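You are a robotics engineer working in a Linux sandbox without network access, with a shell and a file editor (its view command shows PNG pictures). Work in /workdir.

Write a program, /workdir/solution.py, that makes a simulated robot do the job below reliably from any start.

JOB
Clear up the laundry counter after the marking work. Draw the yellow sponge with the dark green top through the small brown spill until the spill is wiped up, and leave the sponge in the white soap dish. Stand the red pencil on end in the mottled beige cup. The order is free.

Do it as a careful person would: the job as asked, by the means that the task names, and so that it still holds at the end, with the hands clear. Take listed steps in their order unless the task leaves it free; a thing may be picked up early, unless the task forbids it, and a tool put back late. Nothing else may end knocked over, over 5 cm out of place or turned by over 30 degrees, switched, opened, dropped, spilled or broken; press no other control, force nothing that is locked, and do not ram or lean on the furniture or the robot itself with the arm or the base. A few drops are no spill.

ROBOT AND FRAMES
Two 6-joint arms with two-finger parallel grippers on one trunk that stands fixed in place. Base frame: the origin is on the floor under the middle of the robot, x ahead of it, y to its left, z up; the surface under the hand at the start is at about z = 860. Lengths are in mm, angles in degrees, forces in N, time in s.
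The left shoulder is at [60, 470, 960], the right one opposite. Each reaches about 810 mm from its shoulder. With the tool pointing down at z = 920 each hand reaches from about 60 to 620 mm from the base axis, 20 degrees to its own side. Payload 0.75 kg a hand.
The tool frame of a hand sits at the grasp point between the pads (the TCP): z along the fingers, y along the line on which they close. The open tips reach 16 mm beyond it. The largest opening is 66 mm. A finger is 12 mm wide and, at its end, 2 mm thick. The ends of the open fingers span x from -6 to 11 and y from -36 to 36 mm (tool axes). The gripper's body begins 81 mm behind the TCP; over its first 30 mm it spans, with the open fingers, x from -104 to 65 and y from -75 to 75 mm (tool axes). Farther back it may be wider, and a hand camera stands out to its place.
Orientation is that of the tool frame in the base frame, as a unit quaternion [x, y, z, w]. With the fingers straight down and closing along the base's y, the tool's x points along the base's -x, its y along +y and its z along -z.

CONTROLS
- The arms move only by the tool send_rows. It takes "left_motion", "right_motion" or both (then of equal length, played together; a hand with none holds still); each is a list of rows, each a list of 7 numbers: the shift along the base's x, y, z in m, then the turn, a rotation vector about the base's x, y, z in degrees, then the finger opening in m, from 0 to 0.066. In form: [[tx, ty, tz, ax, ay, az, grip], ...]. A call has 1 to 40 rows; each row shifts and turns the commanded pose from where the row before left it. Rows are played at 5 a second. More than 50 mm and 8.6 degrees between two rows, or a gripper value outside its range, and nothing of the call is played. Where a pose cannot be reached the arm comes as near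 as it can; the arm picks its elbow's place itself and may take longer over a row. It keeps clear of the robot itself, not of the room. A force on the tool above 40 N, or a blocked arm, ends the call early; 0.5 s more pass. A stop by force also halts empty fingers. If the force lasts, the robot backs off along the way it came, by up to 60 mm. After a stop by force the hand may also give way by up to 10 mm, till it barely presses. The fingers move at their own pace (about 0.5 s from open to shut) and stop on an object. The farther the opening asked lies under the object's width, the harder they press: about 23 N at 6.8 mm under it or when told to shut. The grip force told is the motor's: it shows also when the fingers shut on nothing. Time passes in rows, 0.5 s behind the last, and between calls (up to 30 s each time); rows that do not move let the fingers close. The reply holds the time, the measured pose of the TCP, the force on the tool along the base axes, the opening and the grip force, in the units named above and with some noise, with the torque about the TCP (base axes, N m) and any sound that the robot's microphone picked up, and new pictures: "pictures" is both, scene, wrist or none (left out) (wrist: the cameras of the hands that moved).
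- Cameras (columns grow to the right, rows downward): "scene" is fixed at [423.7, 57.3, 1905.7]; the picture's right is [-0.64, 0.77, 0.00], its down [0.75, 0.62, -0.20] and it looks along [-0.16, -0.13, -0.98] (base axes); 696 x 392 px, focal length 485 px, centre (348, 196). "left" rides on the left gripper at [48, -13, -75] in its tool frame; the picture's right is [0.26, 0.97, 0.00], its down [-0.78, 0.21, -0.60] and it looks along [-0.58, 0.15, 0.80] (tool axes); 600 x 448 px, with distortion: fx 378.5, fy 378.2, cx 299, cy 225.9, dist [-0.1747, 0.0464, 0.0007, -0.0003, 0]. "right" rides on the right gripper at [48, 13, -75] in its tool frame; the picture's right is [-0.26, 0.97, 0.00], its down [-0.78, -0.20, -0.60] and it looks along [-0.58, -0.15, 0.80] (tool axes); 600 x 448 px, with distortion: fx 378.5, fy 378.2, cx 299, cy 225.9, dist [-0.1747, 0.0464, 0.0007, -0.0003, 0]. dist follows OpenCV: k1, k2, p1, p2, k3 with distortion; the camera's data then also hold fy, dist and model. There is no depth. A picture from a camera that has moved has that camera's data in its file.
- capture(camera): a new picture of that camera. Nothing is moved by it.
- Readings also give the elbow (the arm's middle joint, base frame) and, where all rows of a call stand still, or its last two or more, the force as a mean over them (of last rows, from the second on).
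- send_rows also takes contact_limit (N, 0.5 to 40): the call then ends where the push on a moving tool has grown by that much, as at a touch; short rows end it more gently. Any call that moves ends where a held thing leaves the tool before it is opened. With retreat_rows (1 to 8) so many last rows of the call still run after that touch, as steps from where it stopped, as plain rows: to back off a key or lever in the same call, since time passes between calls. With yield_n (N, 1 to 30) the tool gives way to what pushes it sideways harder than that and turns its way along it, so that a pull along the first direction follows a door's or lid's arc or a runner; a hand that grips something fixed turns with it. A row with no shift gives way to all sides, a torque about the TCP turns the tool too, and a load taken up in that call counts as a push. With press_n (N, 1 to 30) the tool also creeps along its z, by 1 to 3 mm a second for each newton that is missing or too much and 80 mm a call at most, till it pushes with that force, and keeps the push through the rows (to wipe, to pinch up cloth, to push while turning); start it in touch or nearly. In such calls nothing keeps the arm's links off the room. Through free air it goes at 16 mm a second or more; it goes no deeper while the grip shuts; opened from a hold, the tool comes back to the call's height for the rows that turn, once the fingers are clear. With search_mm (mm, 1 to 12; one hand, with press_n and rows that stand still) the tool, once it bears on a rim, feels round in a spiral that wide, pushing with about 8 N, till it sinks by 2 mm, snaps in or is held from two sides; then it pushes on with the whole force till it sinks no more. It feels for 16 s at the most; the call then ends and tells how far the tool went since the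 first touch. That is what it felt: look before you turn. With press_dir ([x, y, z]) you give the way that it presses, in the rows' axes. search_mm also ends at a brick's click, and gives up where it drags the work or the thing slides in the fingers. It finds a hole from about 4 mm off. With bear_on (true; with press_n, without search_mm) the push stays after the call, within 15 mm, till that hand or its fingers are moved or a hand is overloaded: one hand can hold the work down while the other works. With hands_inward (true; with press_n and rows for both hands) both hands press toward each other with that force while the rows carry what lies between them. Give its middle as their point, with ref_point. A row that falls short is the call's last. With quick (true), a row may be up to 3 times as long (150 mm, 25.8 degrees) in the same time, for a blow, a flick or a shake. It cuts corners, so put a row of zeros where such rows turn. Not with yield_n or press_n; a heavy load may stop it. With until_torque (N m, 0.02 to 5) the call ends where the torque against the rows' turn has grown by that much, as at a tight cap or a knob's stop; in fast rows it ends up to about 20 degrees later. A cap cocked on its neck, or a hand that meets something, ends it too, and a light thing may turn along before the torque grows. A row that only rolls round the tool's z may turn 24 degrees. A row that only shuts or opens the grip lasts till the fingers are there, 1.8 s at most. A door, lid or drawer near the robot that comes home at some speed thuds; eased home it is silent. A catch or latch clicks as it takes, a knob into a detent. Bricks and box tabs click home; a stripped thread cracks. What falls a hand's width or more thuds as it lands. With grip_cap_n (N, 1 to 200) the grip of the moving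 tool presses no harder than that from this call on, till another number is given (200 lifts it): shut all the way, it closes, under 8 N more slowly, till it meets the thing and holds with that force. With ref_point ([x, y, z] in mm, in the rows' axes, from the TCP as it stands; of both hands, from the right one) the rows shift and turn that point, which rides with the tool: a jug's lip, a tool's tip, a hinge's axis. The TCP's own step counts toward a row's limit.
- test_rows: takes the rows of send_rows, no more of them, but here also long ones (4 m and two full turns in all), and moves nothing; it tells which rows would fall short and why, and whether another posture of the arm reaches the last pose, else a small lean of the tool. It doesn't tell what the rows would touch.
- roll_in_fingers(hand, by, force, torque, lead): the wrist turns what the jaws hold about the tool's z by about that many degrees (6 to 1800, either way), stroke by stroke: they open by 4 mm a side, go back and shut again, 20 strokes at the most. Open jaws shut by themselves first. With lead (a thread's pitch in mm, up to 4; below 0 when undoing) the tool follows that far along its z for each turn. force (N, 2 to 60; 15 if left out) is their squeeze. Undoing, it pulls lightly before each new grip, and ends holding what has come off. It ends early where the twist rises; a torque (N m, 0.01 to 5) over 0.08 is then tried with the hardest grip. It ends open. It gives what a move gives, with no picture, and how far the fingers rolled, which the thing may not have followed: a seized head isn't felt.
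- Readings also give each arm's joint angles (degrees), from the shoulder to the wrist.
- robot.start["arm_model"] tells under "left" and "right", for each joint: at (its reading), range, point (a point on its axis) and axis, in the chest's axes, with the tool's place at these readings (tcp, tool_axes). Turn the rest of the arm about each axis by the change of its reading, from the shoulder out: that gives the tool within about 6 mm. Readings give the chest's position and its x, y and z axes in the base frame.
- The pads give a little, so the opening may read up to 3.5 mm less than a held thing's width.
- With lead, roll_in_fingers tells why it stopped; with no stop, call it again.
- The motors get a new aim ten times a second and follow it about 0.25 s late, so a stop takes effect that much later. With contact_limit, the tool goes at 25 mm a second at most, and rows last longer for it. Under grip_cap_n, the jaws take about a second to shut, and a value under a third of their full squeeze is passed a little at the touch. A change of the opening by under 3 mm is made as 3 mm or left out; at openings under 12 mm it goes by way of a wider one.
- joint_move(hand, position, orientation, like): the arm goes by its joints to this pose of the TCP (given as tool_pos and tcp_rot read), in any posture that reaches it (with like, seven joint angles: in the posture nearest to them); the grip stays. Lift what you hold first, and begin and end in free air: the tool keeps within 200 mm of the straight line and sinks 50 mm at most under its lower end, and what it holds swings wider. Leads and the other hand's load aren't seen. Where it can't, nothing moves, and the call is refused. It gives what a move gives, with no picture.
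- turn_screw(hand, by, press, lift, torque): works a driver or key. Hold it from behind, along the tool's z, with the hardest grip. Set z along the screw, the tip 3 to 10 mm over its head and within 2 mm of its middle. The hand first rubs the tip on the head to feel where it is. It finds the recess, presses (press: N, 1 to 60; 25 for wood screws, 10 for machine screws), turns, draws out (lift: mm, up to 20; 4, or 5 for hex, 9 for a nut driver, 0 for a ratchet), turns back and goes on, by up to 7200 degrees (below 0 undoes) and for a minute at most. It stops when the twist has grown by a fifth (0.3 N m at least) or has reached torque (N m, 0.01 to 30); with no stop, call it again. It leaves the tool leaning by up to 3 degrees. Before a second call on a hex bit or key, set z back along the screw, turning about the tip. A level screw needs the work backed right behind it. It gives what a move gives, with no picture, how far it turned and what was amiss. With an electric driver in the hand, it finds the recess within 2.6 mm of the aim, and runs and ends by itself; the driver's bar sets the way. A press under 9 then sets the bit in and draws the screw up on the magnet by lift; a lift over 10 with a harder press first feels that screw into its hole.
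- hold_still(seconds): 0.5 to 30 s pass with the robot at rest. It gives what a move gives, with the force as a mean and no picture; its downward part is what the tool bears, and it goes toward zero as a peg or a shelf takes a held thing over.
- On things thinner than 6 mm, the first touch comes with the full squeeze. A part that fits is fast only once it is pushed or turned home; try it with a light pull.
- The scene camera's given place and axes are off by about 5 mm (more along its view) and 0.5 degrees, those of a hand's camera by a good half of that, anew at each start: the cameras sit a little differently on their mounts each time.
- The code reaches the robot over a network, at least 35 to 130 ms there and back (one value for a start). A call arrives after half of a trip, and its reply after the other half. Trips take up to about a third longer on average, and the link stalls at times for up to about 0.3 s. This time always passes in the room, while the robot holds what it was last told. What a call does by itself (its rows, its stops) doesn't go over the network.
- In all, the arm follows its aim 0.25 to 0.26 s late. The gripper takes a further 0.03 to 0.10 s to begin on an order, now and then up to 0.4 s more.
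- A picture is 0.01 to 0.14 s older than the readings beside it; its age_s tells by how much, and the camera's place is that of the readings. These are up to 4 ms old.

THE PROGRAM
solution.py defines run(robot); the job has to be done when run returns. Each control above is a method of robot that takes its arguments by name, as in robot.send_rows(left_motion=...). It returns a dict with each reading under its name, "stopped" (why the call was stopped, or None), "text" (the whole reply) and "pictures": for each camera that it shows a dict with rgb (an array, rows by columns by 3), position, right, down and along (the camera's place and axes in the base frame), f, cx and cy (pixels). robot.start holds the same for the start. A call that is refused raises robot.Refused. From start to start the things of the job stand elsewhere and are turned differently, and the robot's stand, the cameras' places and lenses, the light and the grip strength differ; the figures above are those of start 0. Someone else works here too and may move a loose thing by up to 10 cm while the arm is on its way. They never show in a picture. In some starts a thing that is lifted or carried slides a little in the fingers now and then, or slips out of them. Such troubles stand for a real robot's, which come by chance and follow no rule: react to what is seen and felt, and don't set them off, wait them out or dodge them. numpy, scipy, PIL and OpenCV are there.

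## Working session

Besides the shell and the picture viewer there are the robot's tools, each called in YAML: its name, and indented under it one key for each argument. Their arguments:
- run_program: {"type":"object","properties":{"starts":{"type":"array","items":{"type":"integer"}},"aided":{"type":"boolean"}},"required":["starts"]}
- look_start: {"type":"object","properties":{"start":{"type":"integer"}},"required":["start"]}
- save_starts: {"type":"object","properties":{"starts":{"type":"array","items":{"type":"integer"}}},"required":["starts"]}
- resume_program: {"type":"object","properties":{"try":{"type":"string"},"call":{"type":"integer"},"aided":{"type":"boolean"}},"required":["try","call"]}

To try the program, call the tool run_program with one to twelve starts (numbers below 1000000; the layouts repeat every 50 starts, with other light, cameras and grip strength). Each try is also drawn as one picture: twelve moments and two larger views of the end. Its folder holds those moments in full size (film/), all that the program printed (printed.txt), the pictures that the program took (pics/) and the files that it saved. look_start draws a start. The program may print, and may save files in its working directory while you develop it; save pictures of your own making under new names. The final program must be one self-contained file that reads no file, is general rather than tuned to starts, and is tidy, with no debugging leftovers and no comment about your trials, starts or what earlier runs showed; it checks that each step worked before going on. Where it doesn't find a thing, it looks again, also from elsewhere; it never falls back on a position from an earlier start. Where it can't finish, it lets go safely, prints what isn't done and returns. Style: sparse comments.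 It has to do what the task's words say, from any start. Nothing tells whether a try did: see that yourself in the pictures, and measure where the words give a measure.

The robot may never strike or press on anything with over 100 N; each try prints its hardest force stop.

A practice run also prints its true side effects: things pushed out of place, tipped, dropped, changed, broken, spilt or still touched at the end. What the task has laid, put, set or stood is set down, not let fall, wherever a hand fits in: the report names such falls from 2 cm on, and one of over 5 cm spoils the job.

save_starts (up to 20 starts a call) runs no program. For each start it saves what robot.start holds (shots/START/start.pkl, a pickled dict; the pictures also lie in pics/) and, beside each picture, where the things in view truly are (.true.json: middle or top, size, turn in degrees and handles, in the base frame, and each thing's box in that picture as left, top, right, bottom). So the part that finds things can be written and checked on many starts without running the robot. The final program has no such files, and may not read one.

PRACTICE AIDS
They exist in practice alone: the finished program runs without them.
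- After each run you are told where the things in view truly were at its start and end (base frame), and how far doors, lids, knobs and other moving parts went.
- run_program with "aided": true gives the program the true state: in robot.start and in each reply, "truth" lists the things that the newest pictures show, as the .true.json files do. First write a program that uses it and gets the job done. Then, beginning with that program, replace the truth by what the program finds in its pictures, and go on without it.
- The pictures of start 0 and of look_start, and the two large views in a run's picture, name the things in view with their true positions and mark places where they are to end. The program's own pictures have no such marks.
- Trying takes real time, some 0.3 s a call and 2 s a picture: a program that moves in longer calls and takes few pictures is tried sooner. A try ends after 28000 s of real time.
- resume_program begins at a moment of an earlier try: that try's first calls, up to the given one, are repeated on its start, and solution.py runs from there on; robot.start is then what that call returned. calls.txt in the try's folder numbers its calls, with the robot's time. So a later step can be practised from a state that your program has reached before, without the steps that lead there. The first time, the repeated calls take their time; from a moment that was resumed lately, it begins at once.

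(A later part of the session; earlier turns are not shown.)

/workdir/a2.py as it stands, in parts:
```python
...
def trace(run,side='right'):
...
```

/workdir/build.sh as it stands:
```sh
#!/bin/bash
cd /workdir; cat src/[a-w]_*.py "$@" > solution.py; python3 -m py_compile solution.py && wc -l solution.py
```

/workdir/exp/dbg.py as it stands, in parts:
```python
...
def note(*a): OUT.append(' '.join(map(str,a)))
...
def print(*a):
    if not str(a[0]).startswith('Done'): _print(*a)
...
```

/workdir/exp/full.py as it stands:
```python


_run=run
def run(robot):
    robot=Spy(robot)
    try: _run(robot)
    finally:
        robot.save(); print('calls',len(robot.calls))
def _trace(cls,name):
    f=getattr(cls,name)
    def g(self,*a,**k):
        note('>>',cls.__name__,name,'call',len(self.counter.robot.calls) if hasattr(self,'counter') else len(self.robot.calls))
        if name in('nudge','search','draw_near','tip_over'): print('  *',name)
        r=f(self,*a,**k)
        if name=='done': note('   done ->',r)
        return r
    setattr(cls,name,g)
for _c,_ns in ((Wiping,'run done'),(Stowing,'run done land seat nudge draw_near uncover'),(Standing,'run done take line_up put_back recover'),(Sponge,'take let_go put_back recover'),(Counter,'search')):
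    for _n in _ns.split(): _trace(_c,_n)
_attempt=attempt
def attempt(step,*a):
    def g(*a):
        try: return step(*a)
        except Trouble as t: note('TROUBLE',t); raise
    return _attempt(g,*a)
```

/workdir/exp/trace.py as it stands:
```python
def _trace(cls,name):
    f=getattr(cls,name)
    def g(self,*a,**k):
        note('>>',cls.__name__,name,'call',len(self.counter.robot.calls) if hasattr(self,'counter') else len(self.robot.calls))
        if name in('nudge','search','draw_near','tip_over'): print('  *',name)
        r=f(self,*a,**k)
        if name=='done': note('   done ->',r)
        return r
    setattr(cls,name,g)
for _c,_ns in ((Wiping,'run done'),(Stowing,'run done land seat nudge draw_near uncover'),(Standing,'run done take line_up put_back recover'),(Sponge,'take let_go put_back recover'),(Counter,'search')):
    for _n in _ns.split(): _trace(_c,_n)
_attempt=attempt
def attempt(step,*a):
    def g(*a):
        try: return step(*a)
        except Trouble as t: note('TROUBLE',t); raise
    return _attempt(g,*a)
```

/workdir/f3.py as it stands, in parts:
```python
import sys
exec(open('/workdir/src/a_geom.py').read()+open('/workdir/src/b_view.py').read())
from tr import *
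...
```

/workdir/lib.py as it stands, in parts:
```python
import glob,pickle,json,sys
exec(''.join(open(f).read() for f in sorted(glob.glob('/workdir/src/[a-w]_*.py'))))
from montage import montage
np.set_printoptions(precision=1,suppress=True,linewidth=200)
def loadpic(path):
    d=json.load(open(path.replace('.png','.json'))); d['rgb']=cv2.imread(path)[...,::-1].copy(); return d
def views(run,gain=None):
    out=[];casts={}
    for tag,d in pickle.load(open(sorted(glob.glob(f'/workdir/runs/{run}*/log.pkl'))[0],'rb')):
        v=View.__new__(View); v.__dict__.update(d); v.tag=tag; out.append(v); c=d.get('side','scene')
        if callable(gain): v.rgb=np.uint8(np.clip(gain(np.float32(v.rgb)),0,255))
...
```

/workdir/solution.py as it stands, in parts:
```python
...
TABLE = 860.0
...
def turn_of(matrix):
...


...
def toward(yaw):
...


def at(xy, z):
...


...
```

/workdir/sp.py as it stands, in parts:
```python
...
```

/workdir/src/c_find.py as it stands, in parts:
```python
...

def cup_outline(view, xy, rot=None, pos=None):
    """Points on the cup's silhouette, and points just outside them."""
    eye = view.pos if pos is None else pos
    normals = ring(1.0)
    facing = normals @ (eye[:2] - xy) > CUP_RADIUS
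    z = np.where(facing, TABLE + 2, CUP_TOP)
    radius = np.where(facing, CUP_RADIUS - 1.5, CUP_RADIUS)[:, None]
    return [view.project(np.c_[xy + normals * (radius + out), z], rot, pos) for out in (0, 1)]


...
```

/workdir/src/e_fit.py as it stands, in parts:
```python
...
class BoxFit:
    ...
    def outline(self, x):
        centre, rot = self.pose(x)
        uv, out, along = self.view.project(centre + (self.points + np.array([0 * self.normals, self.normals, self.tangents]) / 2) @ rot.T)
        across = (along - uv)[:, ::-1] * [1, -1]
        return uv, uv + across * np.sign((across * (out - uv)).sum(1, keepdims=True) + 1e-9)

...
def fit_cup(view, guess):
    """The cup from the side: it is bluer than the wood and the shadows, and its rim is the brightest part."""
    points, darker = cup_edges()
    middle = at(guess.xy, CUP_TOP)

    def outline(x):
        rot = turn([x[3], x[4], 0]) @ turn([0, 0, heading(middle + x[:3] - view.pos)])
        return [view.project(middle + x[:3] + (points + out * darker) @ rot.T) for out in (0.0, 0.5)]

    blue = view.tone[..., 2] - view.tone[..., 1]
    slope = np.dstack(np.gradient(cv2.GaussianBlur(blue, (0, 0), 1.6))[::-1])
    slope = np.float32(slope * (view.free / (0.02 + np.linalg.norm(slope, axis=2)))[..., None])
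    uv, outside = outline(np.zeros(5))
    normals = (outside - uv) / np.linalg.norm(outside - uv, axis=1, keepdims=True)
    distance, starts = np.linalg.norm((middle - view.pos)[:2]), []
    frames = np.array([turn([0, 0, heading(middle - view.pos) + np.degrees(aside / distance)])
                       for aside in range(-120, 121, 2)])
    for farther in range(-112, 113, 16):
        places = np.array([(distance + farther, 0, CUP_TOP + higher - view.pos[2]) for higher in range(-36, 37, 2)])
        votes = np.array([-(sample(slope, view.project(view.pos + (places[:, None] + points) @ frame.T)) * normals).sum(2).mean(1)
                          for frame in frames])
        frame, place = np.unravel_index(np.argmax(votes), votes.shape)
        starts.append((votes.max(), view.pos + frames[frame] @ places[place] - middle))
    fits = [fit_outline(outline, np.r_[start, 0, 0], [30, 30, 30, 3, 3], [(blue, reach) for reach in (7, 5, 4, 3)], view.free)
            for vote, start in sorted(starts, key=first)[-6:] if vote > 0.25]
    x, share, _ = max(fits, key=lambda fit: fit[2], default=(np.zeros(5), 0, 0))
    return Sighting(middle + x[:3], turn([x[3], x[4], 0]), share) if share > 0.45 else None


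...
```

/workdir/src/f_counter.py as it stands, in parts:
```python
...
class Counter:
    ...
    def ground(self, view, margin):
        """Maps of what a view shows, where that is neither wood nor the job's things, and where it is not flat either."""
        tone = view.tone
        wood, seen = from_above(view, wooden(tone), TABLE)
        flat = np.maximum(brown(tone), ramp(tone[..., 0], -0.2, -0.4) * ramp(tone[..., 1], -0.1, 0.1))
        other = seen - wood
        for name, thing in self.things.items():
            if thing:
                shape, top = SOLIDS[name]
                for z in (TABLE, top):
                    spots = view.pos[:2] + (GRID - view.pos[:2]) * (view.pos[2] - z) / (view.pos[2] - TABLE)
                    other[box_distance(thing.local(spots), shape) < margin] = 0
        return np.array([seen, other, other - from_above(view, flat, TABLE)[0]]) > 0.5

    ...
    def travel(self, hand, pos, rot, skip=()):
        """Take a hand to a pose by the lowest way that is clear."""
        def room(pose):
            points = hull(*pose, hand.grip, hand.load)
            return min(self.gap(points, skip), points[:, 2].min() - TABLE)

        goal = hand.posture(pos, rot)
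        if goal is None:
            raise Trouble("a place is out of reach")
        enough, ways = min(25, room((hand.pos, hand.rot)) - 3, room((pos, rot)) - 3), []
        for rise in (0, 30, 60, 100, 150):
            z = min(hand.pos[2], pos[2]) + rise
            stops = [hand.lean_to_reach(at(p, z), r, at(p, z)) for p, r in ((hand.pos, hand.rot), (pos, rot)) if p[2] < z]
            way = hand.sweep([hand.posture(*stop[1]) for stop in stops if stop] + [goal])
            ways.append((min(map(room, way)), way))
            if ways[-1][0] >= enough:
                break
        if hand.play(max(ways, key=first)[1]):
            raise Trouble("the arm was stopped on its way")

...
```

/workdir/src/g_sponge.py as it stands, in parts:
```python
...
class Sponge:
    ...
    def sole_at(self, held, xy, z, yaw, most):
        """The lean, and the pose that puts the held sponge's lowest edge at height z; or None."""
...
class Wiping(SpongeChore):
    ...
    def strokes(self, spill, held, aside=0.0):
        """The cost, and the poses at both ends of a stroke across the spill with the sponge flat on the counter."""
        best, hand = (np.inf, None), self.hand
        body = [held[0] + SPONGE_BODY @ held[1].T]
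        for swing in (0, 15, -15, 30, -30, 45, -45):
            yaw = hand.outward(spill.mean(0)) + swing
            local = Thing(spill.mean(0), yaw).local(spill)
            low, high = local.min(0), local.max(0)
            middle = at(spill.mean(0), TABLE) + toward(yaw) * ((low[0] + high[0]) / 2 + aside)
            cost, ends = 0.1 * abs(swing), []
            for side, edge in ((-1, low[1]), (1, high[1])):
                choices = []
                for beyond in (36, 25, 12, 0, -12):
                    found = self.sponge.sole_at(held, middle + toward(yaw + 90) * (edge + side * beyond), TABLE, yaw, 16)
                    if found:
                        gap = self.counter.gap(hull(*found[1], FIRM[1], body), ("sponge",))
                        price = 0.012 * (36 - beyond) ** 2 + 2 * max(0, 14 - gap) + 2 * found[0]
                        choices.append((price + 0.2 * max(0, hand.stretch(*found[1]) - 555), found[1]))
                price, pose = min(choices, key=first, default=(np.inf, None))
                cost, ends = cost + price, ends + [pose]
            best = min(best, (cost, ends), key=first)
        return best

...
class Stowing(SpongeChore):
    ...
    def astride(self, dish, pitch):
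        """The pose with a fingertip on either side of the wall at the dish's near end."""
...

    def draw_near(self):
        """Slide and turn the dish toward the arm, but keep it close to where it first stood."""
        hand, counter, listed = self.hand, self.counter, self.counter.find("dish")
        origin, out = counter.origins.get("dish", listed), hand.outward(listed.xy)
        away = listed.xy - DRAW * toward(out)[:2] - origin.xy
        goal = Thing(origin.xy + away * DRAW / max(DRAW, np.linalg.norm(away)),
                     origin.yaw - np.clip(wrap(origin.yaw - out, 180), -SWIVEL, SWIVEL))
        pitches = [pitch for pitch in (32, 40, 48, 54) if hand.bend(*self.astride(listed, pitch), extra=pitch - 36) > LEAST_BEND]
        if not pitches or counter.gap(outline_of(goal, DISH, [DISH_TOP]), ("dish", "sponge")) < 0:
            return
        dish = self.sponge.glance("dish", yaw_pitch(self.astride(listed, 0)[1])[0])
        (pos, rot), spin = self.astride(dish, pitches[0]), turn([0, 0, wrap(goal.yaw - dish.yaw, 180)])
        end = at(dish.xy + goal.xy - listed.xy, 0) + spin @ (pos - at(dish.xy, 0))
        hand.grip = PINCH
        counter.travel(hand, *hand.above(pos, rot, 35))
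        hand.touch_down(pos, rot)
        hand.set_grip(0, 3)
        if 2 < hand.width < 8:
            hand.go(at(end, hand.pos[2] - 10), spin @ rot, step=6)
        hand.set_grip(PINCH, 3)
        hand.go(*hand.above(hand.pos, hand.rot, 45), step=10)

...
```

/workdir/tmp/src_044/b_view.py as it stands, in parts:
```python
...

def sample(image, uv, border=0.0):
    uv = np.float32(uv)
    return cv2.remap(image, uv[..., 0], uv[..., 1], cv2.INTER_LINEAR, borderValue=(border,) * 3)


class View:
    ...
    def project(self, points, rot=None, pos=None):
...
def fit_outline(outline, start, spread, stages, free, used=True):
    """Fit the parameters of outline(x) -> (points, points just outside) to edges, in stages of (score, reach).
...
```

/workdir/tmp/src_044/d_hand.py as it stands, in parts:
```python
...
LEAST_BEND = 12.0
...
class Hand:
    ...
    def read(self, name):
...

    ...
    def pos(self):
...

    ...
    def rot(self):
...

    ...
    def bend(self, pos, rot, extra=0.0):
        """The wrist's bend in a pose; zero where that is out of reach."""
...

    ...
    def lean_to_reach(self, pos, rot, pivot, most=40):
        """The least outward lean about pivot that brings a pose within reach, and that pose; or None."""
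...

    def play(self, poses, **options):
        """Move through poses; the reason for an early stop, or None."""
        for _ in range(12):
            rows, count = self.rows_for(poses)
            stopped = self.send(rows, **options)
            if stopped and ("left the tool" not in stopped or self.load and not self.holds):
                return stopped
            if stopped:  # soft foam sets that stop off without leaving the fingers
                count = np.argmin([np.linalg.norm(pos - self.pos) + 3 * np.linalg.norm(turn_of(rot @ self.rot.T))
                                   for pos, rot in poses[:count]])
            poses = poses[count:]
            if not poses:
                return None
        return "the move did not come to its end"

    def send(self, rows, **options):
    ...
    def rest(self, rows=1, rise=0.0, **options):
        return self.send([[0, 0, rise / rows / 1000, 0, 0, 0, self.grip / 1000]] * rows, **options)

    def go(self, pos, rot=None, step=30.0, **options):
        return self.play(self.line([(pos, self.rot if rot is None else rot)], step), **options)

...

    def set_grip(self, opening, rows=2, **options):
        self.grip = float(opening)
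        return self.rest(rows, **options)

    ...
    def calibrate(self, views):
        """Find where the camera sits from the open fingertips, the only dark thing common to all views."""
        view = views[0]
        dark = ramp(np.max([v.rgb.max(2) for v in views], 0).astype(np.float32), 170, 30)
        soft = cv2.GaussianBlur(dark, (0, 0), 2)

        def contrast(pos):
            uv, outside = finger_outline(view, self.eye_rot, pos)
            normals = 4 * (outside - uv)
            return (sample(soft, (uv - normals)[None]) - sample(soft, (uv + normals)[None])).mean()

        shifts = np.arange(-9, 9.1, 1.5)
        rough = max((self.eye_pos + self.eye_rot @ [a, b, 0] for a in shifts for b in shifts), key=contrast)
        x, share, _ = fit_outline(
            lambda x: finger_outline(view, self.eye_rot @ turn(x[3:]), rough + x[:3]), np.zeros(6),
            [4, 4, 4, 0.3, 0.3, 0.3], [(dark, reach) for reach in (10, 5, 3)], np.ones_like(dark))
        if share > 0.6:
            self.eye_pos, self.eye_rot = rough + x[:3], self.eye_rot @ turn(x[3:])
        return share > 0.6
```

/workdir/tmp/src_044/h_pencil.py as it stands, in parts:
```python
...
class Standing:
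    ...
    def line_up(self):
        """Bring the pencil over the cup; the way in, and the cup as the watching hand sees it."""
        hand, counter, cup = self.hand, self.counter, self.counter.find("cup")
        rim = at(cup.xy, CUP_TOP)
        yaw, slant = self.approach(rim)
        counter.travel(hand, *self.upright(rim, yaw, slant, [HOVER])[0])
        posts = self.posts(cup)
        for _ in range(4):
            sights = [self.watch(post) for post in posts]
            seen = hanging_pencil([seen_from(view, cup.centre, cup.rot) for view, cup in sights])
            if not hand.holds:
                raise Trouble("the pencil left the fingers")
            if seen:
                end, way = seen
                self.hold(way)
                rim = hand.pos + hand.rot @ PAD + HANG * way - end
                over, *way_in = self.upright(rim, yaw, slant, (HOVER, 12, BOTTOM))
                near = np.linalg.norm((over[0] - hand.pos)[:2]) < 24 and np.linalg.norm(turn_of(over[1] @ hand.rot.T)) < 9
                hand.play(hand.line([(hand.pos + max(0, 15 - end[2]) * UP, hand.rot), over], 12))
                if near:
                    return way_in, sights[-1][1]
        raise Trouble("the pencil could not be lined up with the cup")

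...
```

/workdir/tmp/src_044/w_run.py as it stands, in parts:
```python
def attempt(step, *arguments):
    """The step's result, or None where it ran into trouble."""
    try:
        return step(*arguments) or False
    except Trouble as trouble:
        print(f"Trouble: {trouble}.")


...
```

```bash
cd /workdir && python - <<'E'
def sub(f,a,b,n=1):
    s=open(f).read(); assert s.count(a)==n,(f,a,s.count(a)); open(f,'w').write(s.replace(a,b))
f='src/b_view.py'
sub(f,'def sample(image, uv, border=0.0):','def sample(image, uv):')
sub(f,', cv2.INTER_LINEAR, borderValue=(border,) * 3)',', cv2.INTER_LINEAR)')
f='src/c_find.py'
sub(f,'def cup_outline(view, xy, rot=None, pos=None):','def cup_outline(view, xy):')
sub(f,'''    eye = view.pos if pos is None else pos
''','')
sub(f,'normals @ (eye[:2] - xy)','normals @ (view.pos[:2] - xy)')
sub(f,'(radius + out), z], rot, pos) for','(radius + out), z]) for')
f='src/d_hand.py'
sub(f,'def play(self, poses, **options):','def play(self, poses):')
sub(f,'stopped = self.send(rows, **options)','stopped = self.send(rows)')
sub(f,'step=30.0, **options):','step=30.0):')
sub(f,'rot)], step), **options)','rot)], step))')
sub(f,'''    def set_grip(self, opening, rows=2, **options):
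        self.grip = float(opening)
        return self.rest(rows, **options)''','''    def set_grip(self, opening, rows=2):
        self.grip = float(opening)
        self.rest(rows)''')
sub(f,'        return self.send([[0, 0, rise','        self.send([[0, 0, rise')
sub(f,'        return share > 0.6\n','')
f='src/e_fit.py'
sub(f,'''        uv, out, along = self.view.project(centre + (self.points + np.array([0 * self.normals, self.normals, self.tangents]) / 2) @ rot.T)
''','''        points = np.array([self.points, self.points + self.normals / 2, self.points + self.tangents / 2])
        uv, out, along = self.view.project(centre + points @ rot.T)
''')
sub(f,'''        votes = np.array([-(sample(slope, view.project(view.pos + (places[:, None] + points) @ frame.T)) * normals).sum(2).mean(1)
                          for frame in frames])
''','''        outlines = (view.project(view.pos + (places[:, None] + points) @ frame.T) for frame in frames)
        votes = np.array([-(sample(slope, edge) * normals).sum(2).mean(1) for edge in outlines])
''')
sub(f,'''    fits = [fit_outline(outline, np.r_[start, 0, 0], [30, 30, 30, 3, 3], [(blue, reach) for reach in (7, 5, 4, 3)], view.free)
''','''    stages = [(blue, reach) for reach in (7, 5, 4, 3)]
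    fits = [fit_outline(outline, np.r_[start, 0, 0], [30, 30, 30, 3, 3], stages, view.free)
''')
f='src/f_counter.py'
sub(f,'''"""Maps of what a view shows, where that is neither wood nor the job's things, and where it is not flat either."""''',
      '''"""Three maps: what a view shows, what of it is neither wood nor the job's, and what of that is not flat."""''')
sub(f,'''            stops = [hand.lean_to_reach(at(p, z), r, at(p, z)) for p, r in ((hand.pos, hand.rot), (pos, rot)) if p[2] < z]
''','''            stops = [hand.lean_to_reach(at(end, z), spin, at(end, z))
                     for end, spin in ((hand.pos, hand.rot), (pos, rot)) if end[2] < z]
''')
f='src/g_sponge.py'
sub(f,'''                    found = self.sponge.sole_at(held, middle + toward(yaw + 90) * (edge + side * beyond), TABLE, yaw, 16)
''','''                    spot = middle + toward(yaw + 90) * (edge + side * beyond)
                    found = self.sponge.sole_at(held, spot, TABLE, yaw, 16)
''')
sub(f,'''        pitches = [pitch for pitch in (32, 40, 48, 54) if hand.bend(*self.astride(listed, pitch), extra=pitch - 36) > LEAST_BEND]
''','''        pitches = [pitch for pitch in (32, 40, 48, 54)
                   if hand.bend(*self.astride(listed, pitch), extra=pitch - 36) > LEAST_BEND]
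''')
f='src/h_pencil.py'
sub(f,'''                near = np.linalg.norm((over[0] - hand.pos)[:2]) < 24 and np.linalg.norm(turn_of(over[1] @ hand.rot.T)) < 9
''','''                aside, askew = np.linalg.norm((over[0] - hand.pos)[:2]), np.linalg.norm(turn_of(over[1] @ hand.rot.T))
''')
sub(f,'                if near:\n','                if aside < 24 and askew < 9:\n')
f='src/w_run.py'
sub(f,'''    """The step's result, or None where it ran into trouble."""''','''    """The step's result, or None where it ran into trouble or a picture could not be made sense of."""''')
sub(f,'except Trouble as trouble:','except (Trouble, ArithmeticError, ValueError, cv2.error) as trouble:')
E
./build.sh; awk 'length>120 {print FILENAME":"FNR": "length}' src/*.py; grep -n "dbg" m.py montage.py; tail -32 solution.py
```

```text
1876 solution.py
m.py:7:        for u in d.get('dbg',[]): cv2.circle(im,tuple(np.int32(np.clip(u,-999,2000)*16)),24,(255,0,255),-1,16,4)


def attempt(step, *arguments):
    """The step's result, or None where it ran into trouble or a picture could not be made sense of."""
    try:
        return step(*arguments) or False
    except (Trouble, ArithmeticError, ValueError, cv2.error) as trouble:
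        print(f"Trouble: {trouble}.")


def see_to(chore, tries=6):
    """Work at a chore till a fresh look at the counter shows it done; else put down what is held."""
    for left in range(tries, -1, -1):
        done = None if attempt(chore.counter.survey) is None else attempt(chore.done)
        if done:
            return True
        if left and done is not None and attempt(chore.run) is None:
            attempt(chore.recover)
    attempt(chore.give_up)
    attempt(chore.counter.survey)
    return False


def run(robot):
    counter = Counter(robot)
    attempt(counter.get_ready)
    sponge = Sponge(counter)
    stowing = Stowing(sponge)
    done = {chore.task: see_to(chore) for chore in (Wiping(sponge), stowing, Standing(counter))}
    done[stowing.task] = done[stowing.task] and see_to(stowing)
    for task in done:
        print(f"{'Done' if done[task] else 'Not done'}: {task}.")
```

```bash
cd /workdir && python - <<'E'
for f in ('exp/full.py','exp/trace.py'):
    s=open(f).read()
    s=s.replace("        except Trouble as t: note('TROUBLE',t); raise\n","        except Trouble as t: note('TROUBLE',t); raise\n        except Exception: print('EXC',traceback.format_exc()[-900:]); raise\n")
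    open(f,'w').write(s)
E
./build.sh exp/dbg.py exp/full.py; cp -r src tmp/src_047
```

```text
1965 solution.py
```

run_program:
  starts: [73,76,77,78,79,80,81,82,83,84,86,88]

```text
start 73: the program ran to its end; ended at 197 s after 101 calls; force stops 0; side effects: none; picture: runs/047_start73/film.png
truly, at the start (base frame, mm): sponge middle [404.0, -159.0, 876.0]; soap dish middle [541.0, -176.0, 868.0], turned -92.0 degrees; eye pencil middle [329.0, 156.0, 864.0], turned 124.0 degrees; brush cup middle [385.0, 288.0, 905.0], turned 140.0 degrees; ultrasonic cleaner start button middle [521.0, 370.0, 909.0], slid to -0.0 (shut 0.0, open 4.0); ultrasonic cleaner lid middle [608.0, 410.0, 984.0], turned to -0.0 degrees (shut 0.0, open 105.0); green wiping cloth middle [412.0, -372.0, 863.0], its own corners [[313.0, -268.0, 863.0], [307.0, -466.0, 863.0], [506.0, -472.0, 864.0], [512.0, -275.0, 865.0]], 100% lying open; ultrasonic cleaner middle [592.0, 410.0, 920.0], turned -90.0 degrees; battery charger middle [650.0, 150.0, 875.0], turned -90.0 degrees
truly, at the end (base frame, mm): sponge middle [542.0, -175.0, 880.0]; soap dish middle [541.0, -176.0, 868.0], turned -92.0 degrees; eye pencil middle [386.0, 279.0, 925.0], turned 4.0 degrees; brush cup middle [385.0, 288.0, 905.0], turned 141.0 degrees; mixing cup middle [420.0, 650.0, 903.0], turned -90.0 degrees; green wiping cloth middle [412.0, -372.0, 863.0], its own corners [[313.0, -268.0, 863.0], [307.0, -466.0, 863.0], [506.0, -472.0, 864.0], [512.0, -275.0, 865.0]], 100% lying open; ultrasonic cleaner start button middle [521.0, 370.0, 909.0], slid to -0.0 (shut 0.0, open 4.0); towel warmer door middle [577.0, -611.0, 1059.0], turned to 0.0 degrees (shut 0.0, open 110.0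); ultrasonic cleaner lid middle [608.0, 410.0, 984.0], turned to -0.0 degrees (shut 0.0, open 105.0); ultrasonic cleaner middle [592.0, 410.0, 920.0], turned -90.0 degrees
truly, parts that move: ultrasonic cleaner start button slides from 0 (shut) to 4 (open) mm: -0 at the start, -0 to -0 on the way, -0 at the end; ultrasonic cleaner lid turns from 0 (shut) to 105 (open) degrees: -0 at the start, -0 to -0 on the way, -0 at the end; towel warmer door turns from 0 (shut) to 110 (open) degrees: 0 at the start, 0 to 0 on the way, 0 at the end; hand vacuum power button slides from 0 (shut) to 2 (open) mm: -0 at the start, -0 to -0 on the way, -0 at the end; battery charger spring contact slides from 0 (shut) to 4 (open) mm: -0 at the start, -0 to -0 on the way, -0 at the end; cleaning cupboard right door turns from 0 (shut) to 100 (open) degrees: 0 at the start, 0 to 0 on the way, 0 at the end
calls 101

start 76: the program ran to its end; ended at 199 s after 113 calls; force stops 0; side effects: none; picture: runs/047_start76/film.png
truly, at the start (base frame, mm): sponge middle [530.0, -45.0, 876.0]; soap dish middle [385.0, -175.0, 868.0], turned 40.0 degrees; eye pencil middle [317.0, 123.0, 864.0], turned -11.0 degrees; brush cup middle [489.0, 262.0, 905.0], turned 144.0 degrees; ultrasonic cleaner start button middle [521.0, 370.0, 909.0], slid to -0.0 (shut 0.0, open 4.0); ultrasonic cleaner lid middle [608.0, 410.0, 984.0], turned to -0.0 degrees (shut 0.0, open 105.0); green wiping cloth middle [412.0, -372.0, 863.0], its own corners [[313.0, -268.0, 863.0], [307.0, -466.0, 863.0], [506.0, -472.0, 864.0], [512.0, -275.0, 865.0]], 100% lying open; ultrasonic cleaner middle [592.0, 410.0, 920.0], turned -90.0 degrees; battery charger middle [650.0, 150.0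, 875.0], turned -90.0 degrees
truly, at the end (base frame, mm): sponge middle [386.0, -176.0, 880.0]; soap dish middle [385.0, -175.0, 868.0], turned 40.0 degrees; eye pencil middle [508.0, 260.0, 931.0], turned 105.0 degrees; brush cup middle [489.0, 262.0, 905.0], turned 144.0 degrees; green wiping cloth middle [412.0, -372.0, 863.0], its own corners [[313.0, -268.0, 863.0], [307.0, -466.0, 863.0], [506.0, -472.0, 864.0], [512.0, -275.0, 865.0]], 100% lying open; mixing cup middle [420.0, 650.0, 903.0], turned -90.0 degrees; towel warmer door middle [577.0, -611.0, 1059.0], turned to 0.0 degrees (shut 0.0, open 110.0); ultrasonic cleaner lid middle [608.0, 410.0, 984.0], turned to -0.0 degrees (shut 0.0, open 105.0); ultrasonic cleaner middle [592.0, 410.0, 920.0], turned -90.0 degrees
truly, parts that move: ultrasonic cleaner start button slides from 0 (shut) to 4 (open) mm: -0 at the start, -0 to -0 on the way, -0 at the end; ultrasonic cleaner lid turns from 0 (shut) to 105 (open) degrees: -0 at the start, -0 to -0 on the way, -0 at the end; towel warmer door turns from 0 (shut) to 110 (open) degrees: 0 at the start, 0 to 0 on the way, 0 at the end; hand vacuum power button slides from 0 (shut) to 2 (open) mm: -0 at the start, -0 to -0 on the way, -0 at the end; battery charger spring contact slides from 0 (shut) to 4 (open) mm: -0 at the start, -0 to -0 on the way, -0 at the end; cleaning cupboard left door turns from 0 (shut) to 100 (open) degrees: 0 at the start, 0 to 0 on the way, 0 at the end
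calls 113

start 77: the program ran to its end; ended at 199 s after 105 calls; force stops 0; side effects: none; picture: runs/047_start77/film.png
truly, at the start (base frame, mm): sponge middle [365.0, -173.0, 876.0]; soap dish middle [525.0, -134.0, 868.0], turned 7.0 degrees; eye pencil middle [328.0, 94.0, 864.0], turned 109.0 degrees; brush cup middle [361.0, 279.0, 905.0], turned 146.0 degrees; ultrasonic cleaner start button middle [521.0, 320.0, 909.0], slid to -0.0 (shut 0.0, open 4.0); green wiping cloth middle [412.0, -422.0, 863.0], its own corners [[313.0, -318.0, 863.0], [307.0, -516.0, 863.0], [506.0, -522.0, 864.0], [512.0, -325.0, 865.0]], 100% lying open; ultrasonic cleaner lid middle [608.0, 360.0, 984.0], turned to -0.0 degrees (shut 0.0, open 105.0)
truly, at the end (base frame, mm): sponge middle [554.0, -48.0, 880.0]; soap dish middle [555.0, -47.0, 868.0], turned 8.0 degrees; eye pencil middle [366.0, 261.0, 930.0], turned 25.0 degrees; brush cup middle [361.0, 279.0, 905.0], turned 146.0 degrees; green wiping cloth middle [412.0, -422.0, 863.0], its own corners [[313.0, -318.0, 863.0], [307.0, -516.0, 863.0], [506.0, -522.0, 864.0], [512.0, -325.0, 865.0]], 100% lying open; ultrasonic cleaner start button middle [521.0, 320.0, 909.0], slid to -0.0 (shut 0.0, open 4.0); towel warmer door middle [577.0, -661.0, 1059.0], turned to 0.0 degrees (shut 0.0, open 110.0); ultrasonic cleaner lid middle [608.0, 360.0, 984.0], turned to -0.0 degrees (shut 0.0, open 105.0)
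truly, parts that move: ultrasonic cleaner start button slides from 0 (shut) to 4 (open) mm: -0 at the start, -0 to -0 on the way, -0 at the end; ultrasonic cleaner lid turns from 0 (shut) to 105 (open) degrees: -0 at the start, -0 to -0 on the way, -0 at the end; towel warmer door turns from 0 (shut) to 110 (open) degrees: 0 at the start, 0 to 0 on the way, 0 at the end; hand vacuum power button slides from 0 (shut) to 2 (open) mm: -0 at the start, -0 to -0 on the way, -0 at the end; battery charger spring contact slides from 0 (shut) to 4 (open) mm: -0 at the start, -0 to -0 on the way, -0 at the end
calls 105

start 78: the program ran to its end; ended at 202 s after 109 calls; force stops 0; side effects: none; picture: runs/047_start78/film.png
truly, at the start (base frame, mm): sponge middle [486.0, -155.0, 876.0]; soap dish middle [643.0, -279.0, 868.0], turned 77.0 degrees; eye pencil middle [501.0, 163.0, 864.0], turned 28.0 degrees; brush cup middle [433.0, 276.0, 905.0], turned -94.0 degrees; ultrasonic cleaner start button middle [571.0, 270.0, 909.0], slid to -0.0 (shut 0.0, open 4.0)
truly, at the end (base frame, mm): sponge middle [641.0, -279.0, 880.0]; soap dish middle [643.0, -279.0, 868.0], turned 77.0 degrees; eye pencil middle [433.0, 257.0, 931.0], turned 24.0 degrees; brush cup middle [433.0, 276.0, 905.0], turned -94.0 degrees; mixing cup middle [470.0, 550.0, 903.0], turned -90.0 degrees; green wiping cloth middle [462.0, -472.0, 863.0], its own corners [[363.0, -368.0, 863.0], [357.0, -566.0, 863.0], [556.0, -572.0, 864.0], [562.0, -375.0, 865.0]], 100% lying open
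truly, parts that move: ultrasonic cleaner start button slides from 0 (shut) to 4 (open) mm: -0 at the start, -0 to -0 on the way, -0 at the end; ultrasonic cleaner lid turns from 0 (shut) to 105 (open) degrees: -0 at the start, -0 to -0 on the way, -0 at the end; hand vacuum power button slides from 0 (shut) to 2 (open) mm: -0 at the start, -0 to -0 on the way, -0 at the end; cleaning cupboard right door turns from 0 (shut) to 100 (open) degrees: 0 at the start, 0 to 0 on the way, 0 at the end; battery charger spring contact slides from 0 (shut) to 4 (open) mm: -0 at the start, -0 to -0 on the way, -0 at the end; towel warmer door turns from 0 (shut) to 110 (open) degrees: 0 at the start, 0 to 0 on the way, 0 at the end; sensor soap dispenser switch turns from -11 (shut) to 11 (open) degrees: -11 at the start, -11 to -11 on the way, -11 at the end
calls 109

start 79: the program ran to its end; ended at 206 s after 105 calls; force stops 0; side effects: none; picture: runs/047_start79/film.png
truly, at the start (base frame, mm): sponge middle [360.0, -198.0, 876.0]; soap dish middle [612.0, -156.0, 868.0], turned -84.0 degrees; eye pencil middle [478.0, 127.0, 864.0], turned -95.0 degrees; brush cup middle [449.0, 229.0, 905.0], turned -88.0 degrees; ultrasonic cleaner start button middle [521.0, 320.0, 909.0], slid to -0.0 (shut 0.0, open 4.0)
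truly, at the end (base frame, mm): sponge middle [611.0, -157.0, 880.0]; soap dish middle [612.0, -156.0, 868.0], turned -84.0 degrees; eye pencil middle [462.0, 216.0, 931.0], turned 49.0 degrees; brush cup middle [449.0, 229.0, 905.0], turned -88.0 degrees; mixing cup middle [420.0, 600.0, 903.0], turned -90.0 degrees; green wiping cloth middle [412.0, -422.0, 863.0], its own corners [[313.0, -318.0, 863.0], [307.0, -516.0, 863.0], [506.0, -522.0, 864.0], [512.0, -325.0, 865.0]], 100% lying open; ultrasonic cleaner start button middle [521.0, 320.0, 909.0], slid to -0.0 (shut 0.0, open 4.0); towel warmer door middle [577.0, -661.0, 1059.0], turned to 0.0 degrees (shut 0.0, open 110.0); ultrasonic cleaner lid middle [608.0, 360.0, 984.0], turned to -0.0 degrees (shut 0.0, open 105.0)
truly, parts that move: ultrasonic cleaner start button slides from 0 (shut) to 4 (open) mm: -0 at the start, -0 to -0 on the way, -0 at the end; ultrasonic cleaner lid turns from 0 (shut) to 105 (open) degrees: -0 at the start, -0 to -0 on the way, -0 at the end; towel warmer door turns from 0 (shut) to 110 (open) degrees: 0 at the start, 0 to 0 on the way, 0 at the end; hand vacuum power button slides from 0 (shut) to 2 (open) mm: -0 at the start, -0 to -0 on the way, -0 at the end; mending chest top drawer slides from 0 (shut) to 420 (open) mm: 0 at the start, 0 to 0 on the way, 0 at the end; battery charger spring contact slides from 0 (shut) to 4 (open) mm: -0 at the start, -0 to -0 on the way, -0 at the end; cleaning cupboard right door turns from 0 (shut) to 100 (open) degrees: 0 at the start, 0 to 0 on the way, 0 at the end
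calls 105

start 80: the program ran to its end; ended at 282 s after 149 calls; force stops 0; side effects: none; picture: runs/047_start80/film.png
truly, at the start (base frame, mm): sponge middle [363.0, -90.0, 876.0]; soap dish middle [469.0, -124.0, 868.0], turned -87.0 degrees; eye pencil middle [355.0, 58.0, 864.0], turned 28.0 degrees; brush cup middle [341.0, 249.0, 905.0], turned 2.0 degrees; green wiping cloth middle [412.0, -372.0, 863.0], its own corners [[313.0, -268.0, 863.0], [307.0, -466.0, 863.0], [506.0, -472.0, 864.0], [512.0, -275.0, 865.0]], 100% lying open
truly, at the end (base frame, mm): sponge middle [504.0, -185.0, 880.0]; soap dish middle [503.0, -184.0, 868.0], turned -91.0 degrees; eye pencil middle [344.0, 232.0, 930.0], turned 16.0 degrees; brush cup middle [341.0, 249.0, 905.0], turned 2.0 degrees; green wiping cloth middle [412.0, -372.0, 863.0], its own corners [[313.0, -268.0, 863.0], [307.0, -466.0, 863.0], [506.0, -472.0, 864.0], [512.0, -275.0, 865.0]], 100% lying open; towel warmer door middle [577.0, -611.0, 1059.0], turned to 0.0 degrees (shut 0.0, open 110.0)
truly, parts that move: ultrasonic cleaner lid turns from 0 (shut) to 105 (open) degrees: -0 at the start, -0 to -0 on the way, -0 at the end; ultrasonic cleaner start button slides from 0 (shut) to 4 (open) mm: -0 at the start, -0 to -0 on the way, -0 at the end; towel warmer door turns from 0 (shut) to 110 (open) degrees: 0 at the start, 0 to 0 on the way, 0 at the end; battery charger spring contact slides from 0 (shut) to 4 (open) mm: -0 at the start, -0 to -0 on the way, -0 at the end; cleaning cupboard right door turns from 0 (shut) to 100 (open) degrees: 0 at the start, 0 to 0 on the way, 0 at the end
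Trouble: the sponge left the fingers.
Trouble: the dish is not where it was.
  * nudge
calls 149

start 81: the program ran to its end; ended at 200 s after 106 calls; force stops 0; side effects: none; picture: runs/047_start81/film.png
truly, at the start (base frame, mm): sponge middle [423.0, -159.0, 876.0]; soap dish middle [530.0, -310.0, 868.0], turned -90.0 degrees; eye pencil middle [298.0, 82.0, 864.0], turned 166.0 degrees; brush cup middle [428.0, 163.0, 905.0], turned 40.0 degrees; ultrasonic cleaner start button middle [521.0, 270.0, 909.0], slid to -0.0 (shut 0.0, open 4.0); green wiping cloth middle [412.0, -472.0, 863.0], its own corners [[313.0, -368.0, 863.0], [307.0, -566.0, 863.0], [506.0, -572.0, 864.0], [512.0, -375.0, 865.0]], 100% lying open; ultrasonic cleaner lid middle [608.0, 310.0, 984.0], turned to -0.0 degrees (shut 0.0, open 105.0)
truly, at the end (base frame, mm): sponge middle [531.0, -311.0, 880.0]; soap dish middle [530.0, -310.0, 868.0], turned -90.0 degrees; eye pencil middle [432.0, 156.0, 923.0], turned -145.0 degrees; brush cup middle [428.0, 163.0, 905.0], turned 40.0 degrees; mixing cup middle [420.0, 550.0, 903.0], turned -90.0 degrees; green wiping cloth middle [412.0, -472.0, 863.0], its own corners [[313.0, -368.0, 863.0], [307.0, -566.0, 863.0], [506.0, -572.0, 864.0], [512.0, -375.0, 865.0]], 100% lying open; ultrasonic cleaner start button middle [521.0, 270.0, 909.0], slid to -0.0 (shut 0.0, open 4.0); towel warmer door middle [577.0, -711.0, 1059.0], turned to 0.0 degrees (shut 0.0, open 110.0); ultrasonic cleaner lid middle [608.0, 310.0, 984.0], turned to -0.0 degrees (shut 0.0, open 105.0)
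truly, parts that move: ultrasonic cleaner start button slides from 0 (shut) to 4 (open) mm: -0 at the start, -0 to -0 on the way, -0 at the end; ultrasonic cleaner lid turns from 0 (shut) to 105 (open) degrees: -0 at the start, -0 to -0 on the way, -0 at the end; towel warmer door turns from 0 (shut) to 110 (open) degrees: 0 at the start, 0 to 0 on the way, 0 at the end; hand vacuum power button slides from 0 (shut) to 2 (open) mm: -0 at the start, -0 to -0 on the way, -0 at the end; battery charger spring contact slides from 0 (shut) to 4 (open) mm: -0 at the start, -0 to -0 on the way, -0 at the end
calls 106

start 82: the program ran to its end; ended at 431 s after 230 calls; force stops 0; side effects: none; picture: runs/047_start82/film.png
truly, at the start (base frame, mm): sponge middle [398.0, -135.0, 876.0]; soap dish middle [553.0, -90.0, 868.0], turned 179.0 degrees; eye pencil middle [393.0, 96.0, 864.0], turned 148.0 degrees; brush cup middle [474.0, 281.0, 905.0], turned 78.0 degrees; ultrasonic cleaner start button middle [571.0, 370.0, 909.0], slid to -0.0 (shut 0.0, open 4.0)
truly, at the end (base frame, mm): sponge middle [553.0, -90.0, 880.0]; soap dish middle [553.0, -90.0, 868.0], turned 179.0 degrees; eye pencil middle [479.0, 276.0, 923.0], turned -136.0 degrees; brush cup middle [474.0, 281.0, 905.0], turned 78.0 degrees; green wiping cloth middle [458.0, -422.0, 863.0], its own corners [[338.0, -346.0, 863.0], [381.0, -539.0, 863.0], [573.0, -491.0, 864.0], [526.0, -303.0, 865.0]], 100% lying open; ultrasonic cleaner start button middle [571.0, 370.0, 909.0], slid to -0.0 (shut 0.0, open 4.0); towel warmer door middle [627.0, -611.0, 1059.0], turned to 0.0 degrees (shut 0.0, open 110.0)
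truly, parts that move: ultrasonic cleaner start button slides from 0 (shut) to 4 (open) mm: -0 at the start, -0 to -0 on the way, -0 at the end; ultrasonic cleaner lid turns from 0 (shut) to 105 (open) degrees: -0 at the start, -0 to -0 on the way, -0 at the end; towel warmer door turns from 0 (shut) to 110 (open) degrees: 0 at the start, 0 to 0 on the way, 0 at the end; hand vacuum power button slides from 0 (shut) to 2 (open) mm: -0 at the start, -0 to -0 on the way, -0 at the end; cleaning cupboard right door turns from 0 (shut) to 100 (open) degrees: 0 at the start, 0 to 0 on the way, 0 at the end; battery charger spring contact slides from 0 (shut) to 4 (open) mm: -0 at the start, -0 to -0 on the way, -0 at the end
Trouble: a place is out of reach.
Trouble: the sponge clings to the fingers.
Trouble: the arm was stopped on its way.
Trouble: the sponge is still in the hand.
Trouble: the sponge is not where it was.
Trouble: the dish is not where it was.
Not done: wiping up the spill.
calls 230

start 83: the program ran to its end; ended at 195 s after 102 calls; force stops 0; side effects: none; picture: runs/047_start83/film.png
truly, at the start (base frame, mm): sponge middle [381.0, -217.0, 876.0]; soap dish middle [602.0, -194.0, 868.0], turned -156.0 degrees; eye pencil middle [367.0, 97.0, 864.0], turned -13.0 degrees; brush cup middle [495.0, 81.0, 905.0], turned -117.0 degrees; ultrasonic cleaner start button middle [521.0, 270.0, 909.0], slid to -0.0 (shut 0.0, open 4.0); ultrasonic cleaner lid middle [608.0, 310.0, 984.0], turned to -0.0 degrees (shut 0.0, open 105.0); ultrasonic cleaner middle [592.0, 310.0, 920.0], turned -90.0 degrees
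truly, at the end (base frame, mm): sponge middle [599.0, -194.0, 880.0]; soap dish middle [602.0, -194.0, 868.0], turned -156.0 degrees; eye pencil middle [496.0, 80.0, 933.0], turned 25.0 degrees; brush cup middle [495.0, 81.0, 905.0], turned -117.0 degrees; green wiping cloth middle [412.0, -472.0, 863.0], its own corners [[313.0, -368.0, 863.0], [307.0, -566.0, 863.0], [506.0, -572.0, 864.0], [512.0, -375.0, 865.0]], 100% lying open; towel warmer door middle [577.0, -711.0, 1059.0], turned to 0.0 degrees (shut 0.0, open 110.0)
truly, parts that move: ultrasonic cleaner start button slides from 0 (shut) to 4 (open) mm: -0 at the start, -0 to -0 on the way, -0 at the end; ultrasonic cleaner lid turns from 0 (shut) to 105 (open) degrees: -0 at the start, -0 to -0 on the way, -0 at the end; towel warmer door turns from 0 (shut) to 110 (open) degrees: 0 at the start, 0 to 0 on the way, 0 at the end; hand vacuum power button slides from 0 (shut) to 2 (open) mm: -0 at the start, -0 to -0 on the way, -0 at the end; battery charger spring contact slides from 0 (shut) to 4 (open) mm: -0 at the start, -0 to -0 on the way, -0 at the end
calls 102

start 84: the program ran to its end; ended at 202 s after 106 calls; force stops 0; side effects: none; picture: runs/047_start84/film.png
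truly, at the start (base frame, mm): sponge middle [361.0, -14.0, 876.0]; soap dish middle [551.0, -65.0, 868.0], turned 51.0 degrees; eye pencil middle [335.0, 214.0, 864.0], turned 1.0 degrees; brush cup middle [424.0, 299.0, 905.0], turned -164.0 degrees; towel warmer door middle [577.0, -611.0, 1059.0], turned to 0.0 degrees (shut 0.0, open 110.0); green wiping cloth middle [412.0, -372.0, 863.0], its own corners [[313.0, -268.0, 863.0], [307.0, -466.0, 863.0], [506.0, -472.0, 864.0], [512.0, -275.0, 865.0]], 100% lying open; ultrasonic cleaner start button middle [521.0, 370.0, 909.0], slid to -0.0 (shut 0.0, open 4.0); ultrasonic cleaner lid middle [608.0, 410.0, 984.0], turned to -0.0 degrees (shut 0.0, open 105.0); ultrasonic cleaner middle [592.0, 410.0, 920.0], turned -90.0 degrees
truly, at the end (base frame, mm): sponge middle [550.0, -66.0, 880.0]; soap dish middle [551.0, -65.0, 868.0], turned 51.0 degrees; eye pencil middle [431.0, 282.0, 931.0], turned 8.0 degrees; brush cup middle [424.0, 299.0, 905.0], turned -164.0 degrees; mixing cup middle [420.0, 650.0, 903.0], turned -90.0 degrees; green wiping cloth middle [412.0, -372.0, 863.0], its own corners [[313.0, -268.0, 863.0], [307.0, -466.0, 863.0], [506.0, -472.0, 864.0], [512.0, -275.0, 865.0]], 100% lying open; ultrasonic cleaner start button middle [521.0, 370.0, 909.0], slid to -0.0 (shut 0.0, open 4.0); towel warmer door middle [577.0, -611.0, 1059.0], turned to 0.0 degrees (shut 0.0, open 110.0); ultrasonic cleaner lid middle [608.0, 410.0, 984.0], turned to -0.0 degrees (shut 0.0, open 105.0); ultrasonic cleaner middle [592.0, 410.0, 920.0], turned -90.0 degrees
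truly, parts that move: towel warmer door turns from 0 (shut) to 110 (open) degrees: 0 at the start, 0 to 0 on the way, 0 at the end; ultrasonic cleaner start button slides from 0 (shut) to 4 (open) mm: -0 at the start, -0 to -0 on the way, -0 at the end; ultrasonic cleaner lid turns from 0 (shut) to 105 (open) degrees: -0 at the start, -0 to -0 on the way, -0 at the end; battery charger spring contact slides from 0 (shut) to 4 (open) mm: -0 at the start, -0 to -0 on the way, -0 at the end; cleaning cupboard right door turns from 0 (shut) to 100 (open) degrees: 0 at the start, 0 to 0 on the way, 0 at the end
calls 106

start 86: the program ran to its end; ended at 196 s after 104 calls; force stops 0; side effects: none; picture: runs/047_start86/film.png
truly, at the start (base frame, mm): sponge middle [354.0, -45.0, 876.0]; soap dish middle [436.0, -191.0, 868.0], turned -19.0 degrees; eye pencil middle [310.0, 114.0, 864.0], turned 22.0 degrees; brush cup middle [397.0, 242.0, 905.0], turned 62.0 degrees; green wiping cloth middle [412.0, -372.0, 863.0], its own corners [[313.0, -268.0, 863.0], [307.0, -466.0, 863.0], [506.0, -472.0, 864.0], [512.0, -275.0, 865.0]], 100% lying open
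truly, at the end (base frame, mm): sponge middle [437.0, -193.0, 880.0]; soap dish middle [436.0, -191.0, 868.0], turned -19.0 degrees; eye pencil middle [397.0, 232.0, 925.0], turned 6.0 degrees; brush cup middle [397.0, 242.0, 905.0], turned 62.0 degrees; green wiping cloth middle [412.0, -372.0, 863.0], its own corners [[313.0, -268.0, 863.0], [307.0, -466.0, 863.0], [506.0, -472.0, 864.0], [512.0, -275.0, 865.0]], 100% lying open; towel warmer door middle [577.0, -611.0, 1059.0], turned to 0.0 degrees (shut 0.0, open 110.0)
truly, parts that move: ultrasonic cleaner lid turns from 0 (shut) to 105 (open) degrees: -0 at the start, -0 to -0 on the way, -0 at the end; ultrasonic cleaner start button slides from 0 (shut) to 4 (open) mm: -0 at the start, -0 to -0 on the way, -0 at the end; towel warmer door turns from 0 (shut) to 110 (open) degrees: 0 at the start, 0 to 0 on the way, 0 at the end; battery charger spring contact slides from 0 (shut) to 4 (open) mm: -0 at the start, -0 to -0 on the way, -0 at the end; hand vacuum power button slides from 0 (shut) to 2 (open) mm: -0 at the start, -0 to -0 on the way, -0 at the end; cleaning cupboard right door turns from 0 (shut) to 100 (open) degrees: 0 at the start, 0 to 0 on the way, 0 at the end
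calls 104

start 88: the program ran to its end; ended at 189 s after 100 calls; force stops 0; side effects: none; picture: runs/047_start88/film.png
truly, at the start (base frame, mm): sponge middle [402.0, -189.0, 876.0]; soap dish middle [556.0, -182.0, 868.0], turned -93.0 degrees; eye pencil middle [342.0, 84.0, 864.0], turned -46.0 degrees; brush cup middle [431.0, 220.0, 905.0], turned -143.0 degrees; ultrasonic cleaner start button middle [521.0, 320.0, 909.0], slid to -0.0 (shut 0.0, open 4.0); green wiping cloth middle [412.0, -422.0, 863.0], its own corners [[313.0, -318.0, 863.0], [307.0, -516.0, 863.0], [506.0, -522.0, 864.0], [512.0, -325.0, 865.0]], 100% lying open; ultrasonic cleaner lid middle [608.0, 360.0, 984.0], turned to -0.0 degrees (shut 0.0, open 105.0)
truly, at the end (base frame, mm): sponge middle [609.0, -219.0, 880.0]; soap dish middle [610.0, -218.0, 868.0], turned -92.0 degrees; eye pencil middle [444.0, 206.0, 930.0], turned 37.0 degrees; brush cup middle [431.0, 220.0, 905.0], turned -143.0 degrees; mixing cup middle [420.0, 600.0, 903.0], turned -90.0 degrees; green wiping cloth middle [412.0, -422.0, 863.0], its own corners [[313.0, -318.0, 863.0], [307.0, -516.0, 863.0], [506.0, -522.0, 864.0], [512.0, -325.0, 865.0]], 100% lying open; ultrasonic cleaner start button middle [521.0, 320.0, 909.0], slid to -0.0 (shut 0.0, open 4.0); towel warmer door middle [577.0, -661.0, 1059.0], turned to 0.0 degrees (shut 0.0, open 110.0); ultrasonic cleaner lid middle [608.0, 360.0, 984.0], turned to -0.0 degrees (shut 0.0, open 105.0); ultrasonic cleaner middle [592.0, 360.0, 920.0], turned -90.0 degrees
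truly, parts that move: ultrasonic cleaner start button slides from 0 (shut) to 4 (open) mm: -0 at the start, -0 to -0 on the way, -0 at the end; ultrasonic cleaner lid turns from 0 (shut) to 105 (open) degrees: -0 at the start, -0 to -0 on the way, -0 at the end; towel warmer door turns from 0 (shut) to 110 (open) degrees: 0 at the start, 0 to 0 on the way, 0 at the end; hand vacuum power button slides from 0 (shut) to 2 (open) mm: -0 at the start, -0 to -0 on the way, -0 at the end; mending chest top drawer slides from 0 (shut) to 420 (open) mm: 0 at the start, 0 to 0 on the way, 0 at the end; battery charger spring contact slides from 0 (shut) to 4 (open) mm: -0 at the start, -0 to -0 on the way, -0 at the end; cleaning cupboard right door turns from 0 (shut) to 100 (open) degrees: 0 at the start, 0 to 0 on the way, 0 at the end
calls 100
```

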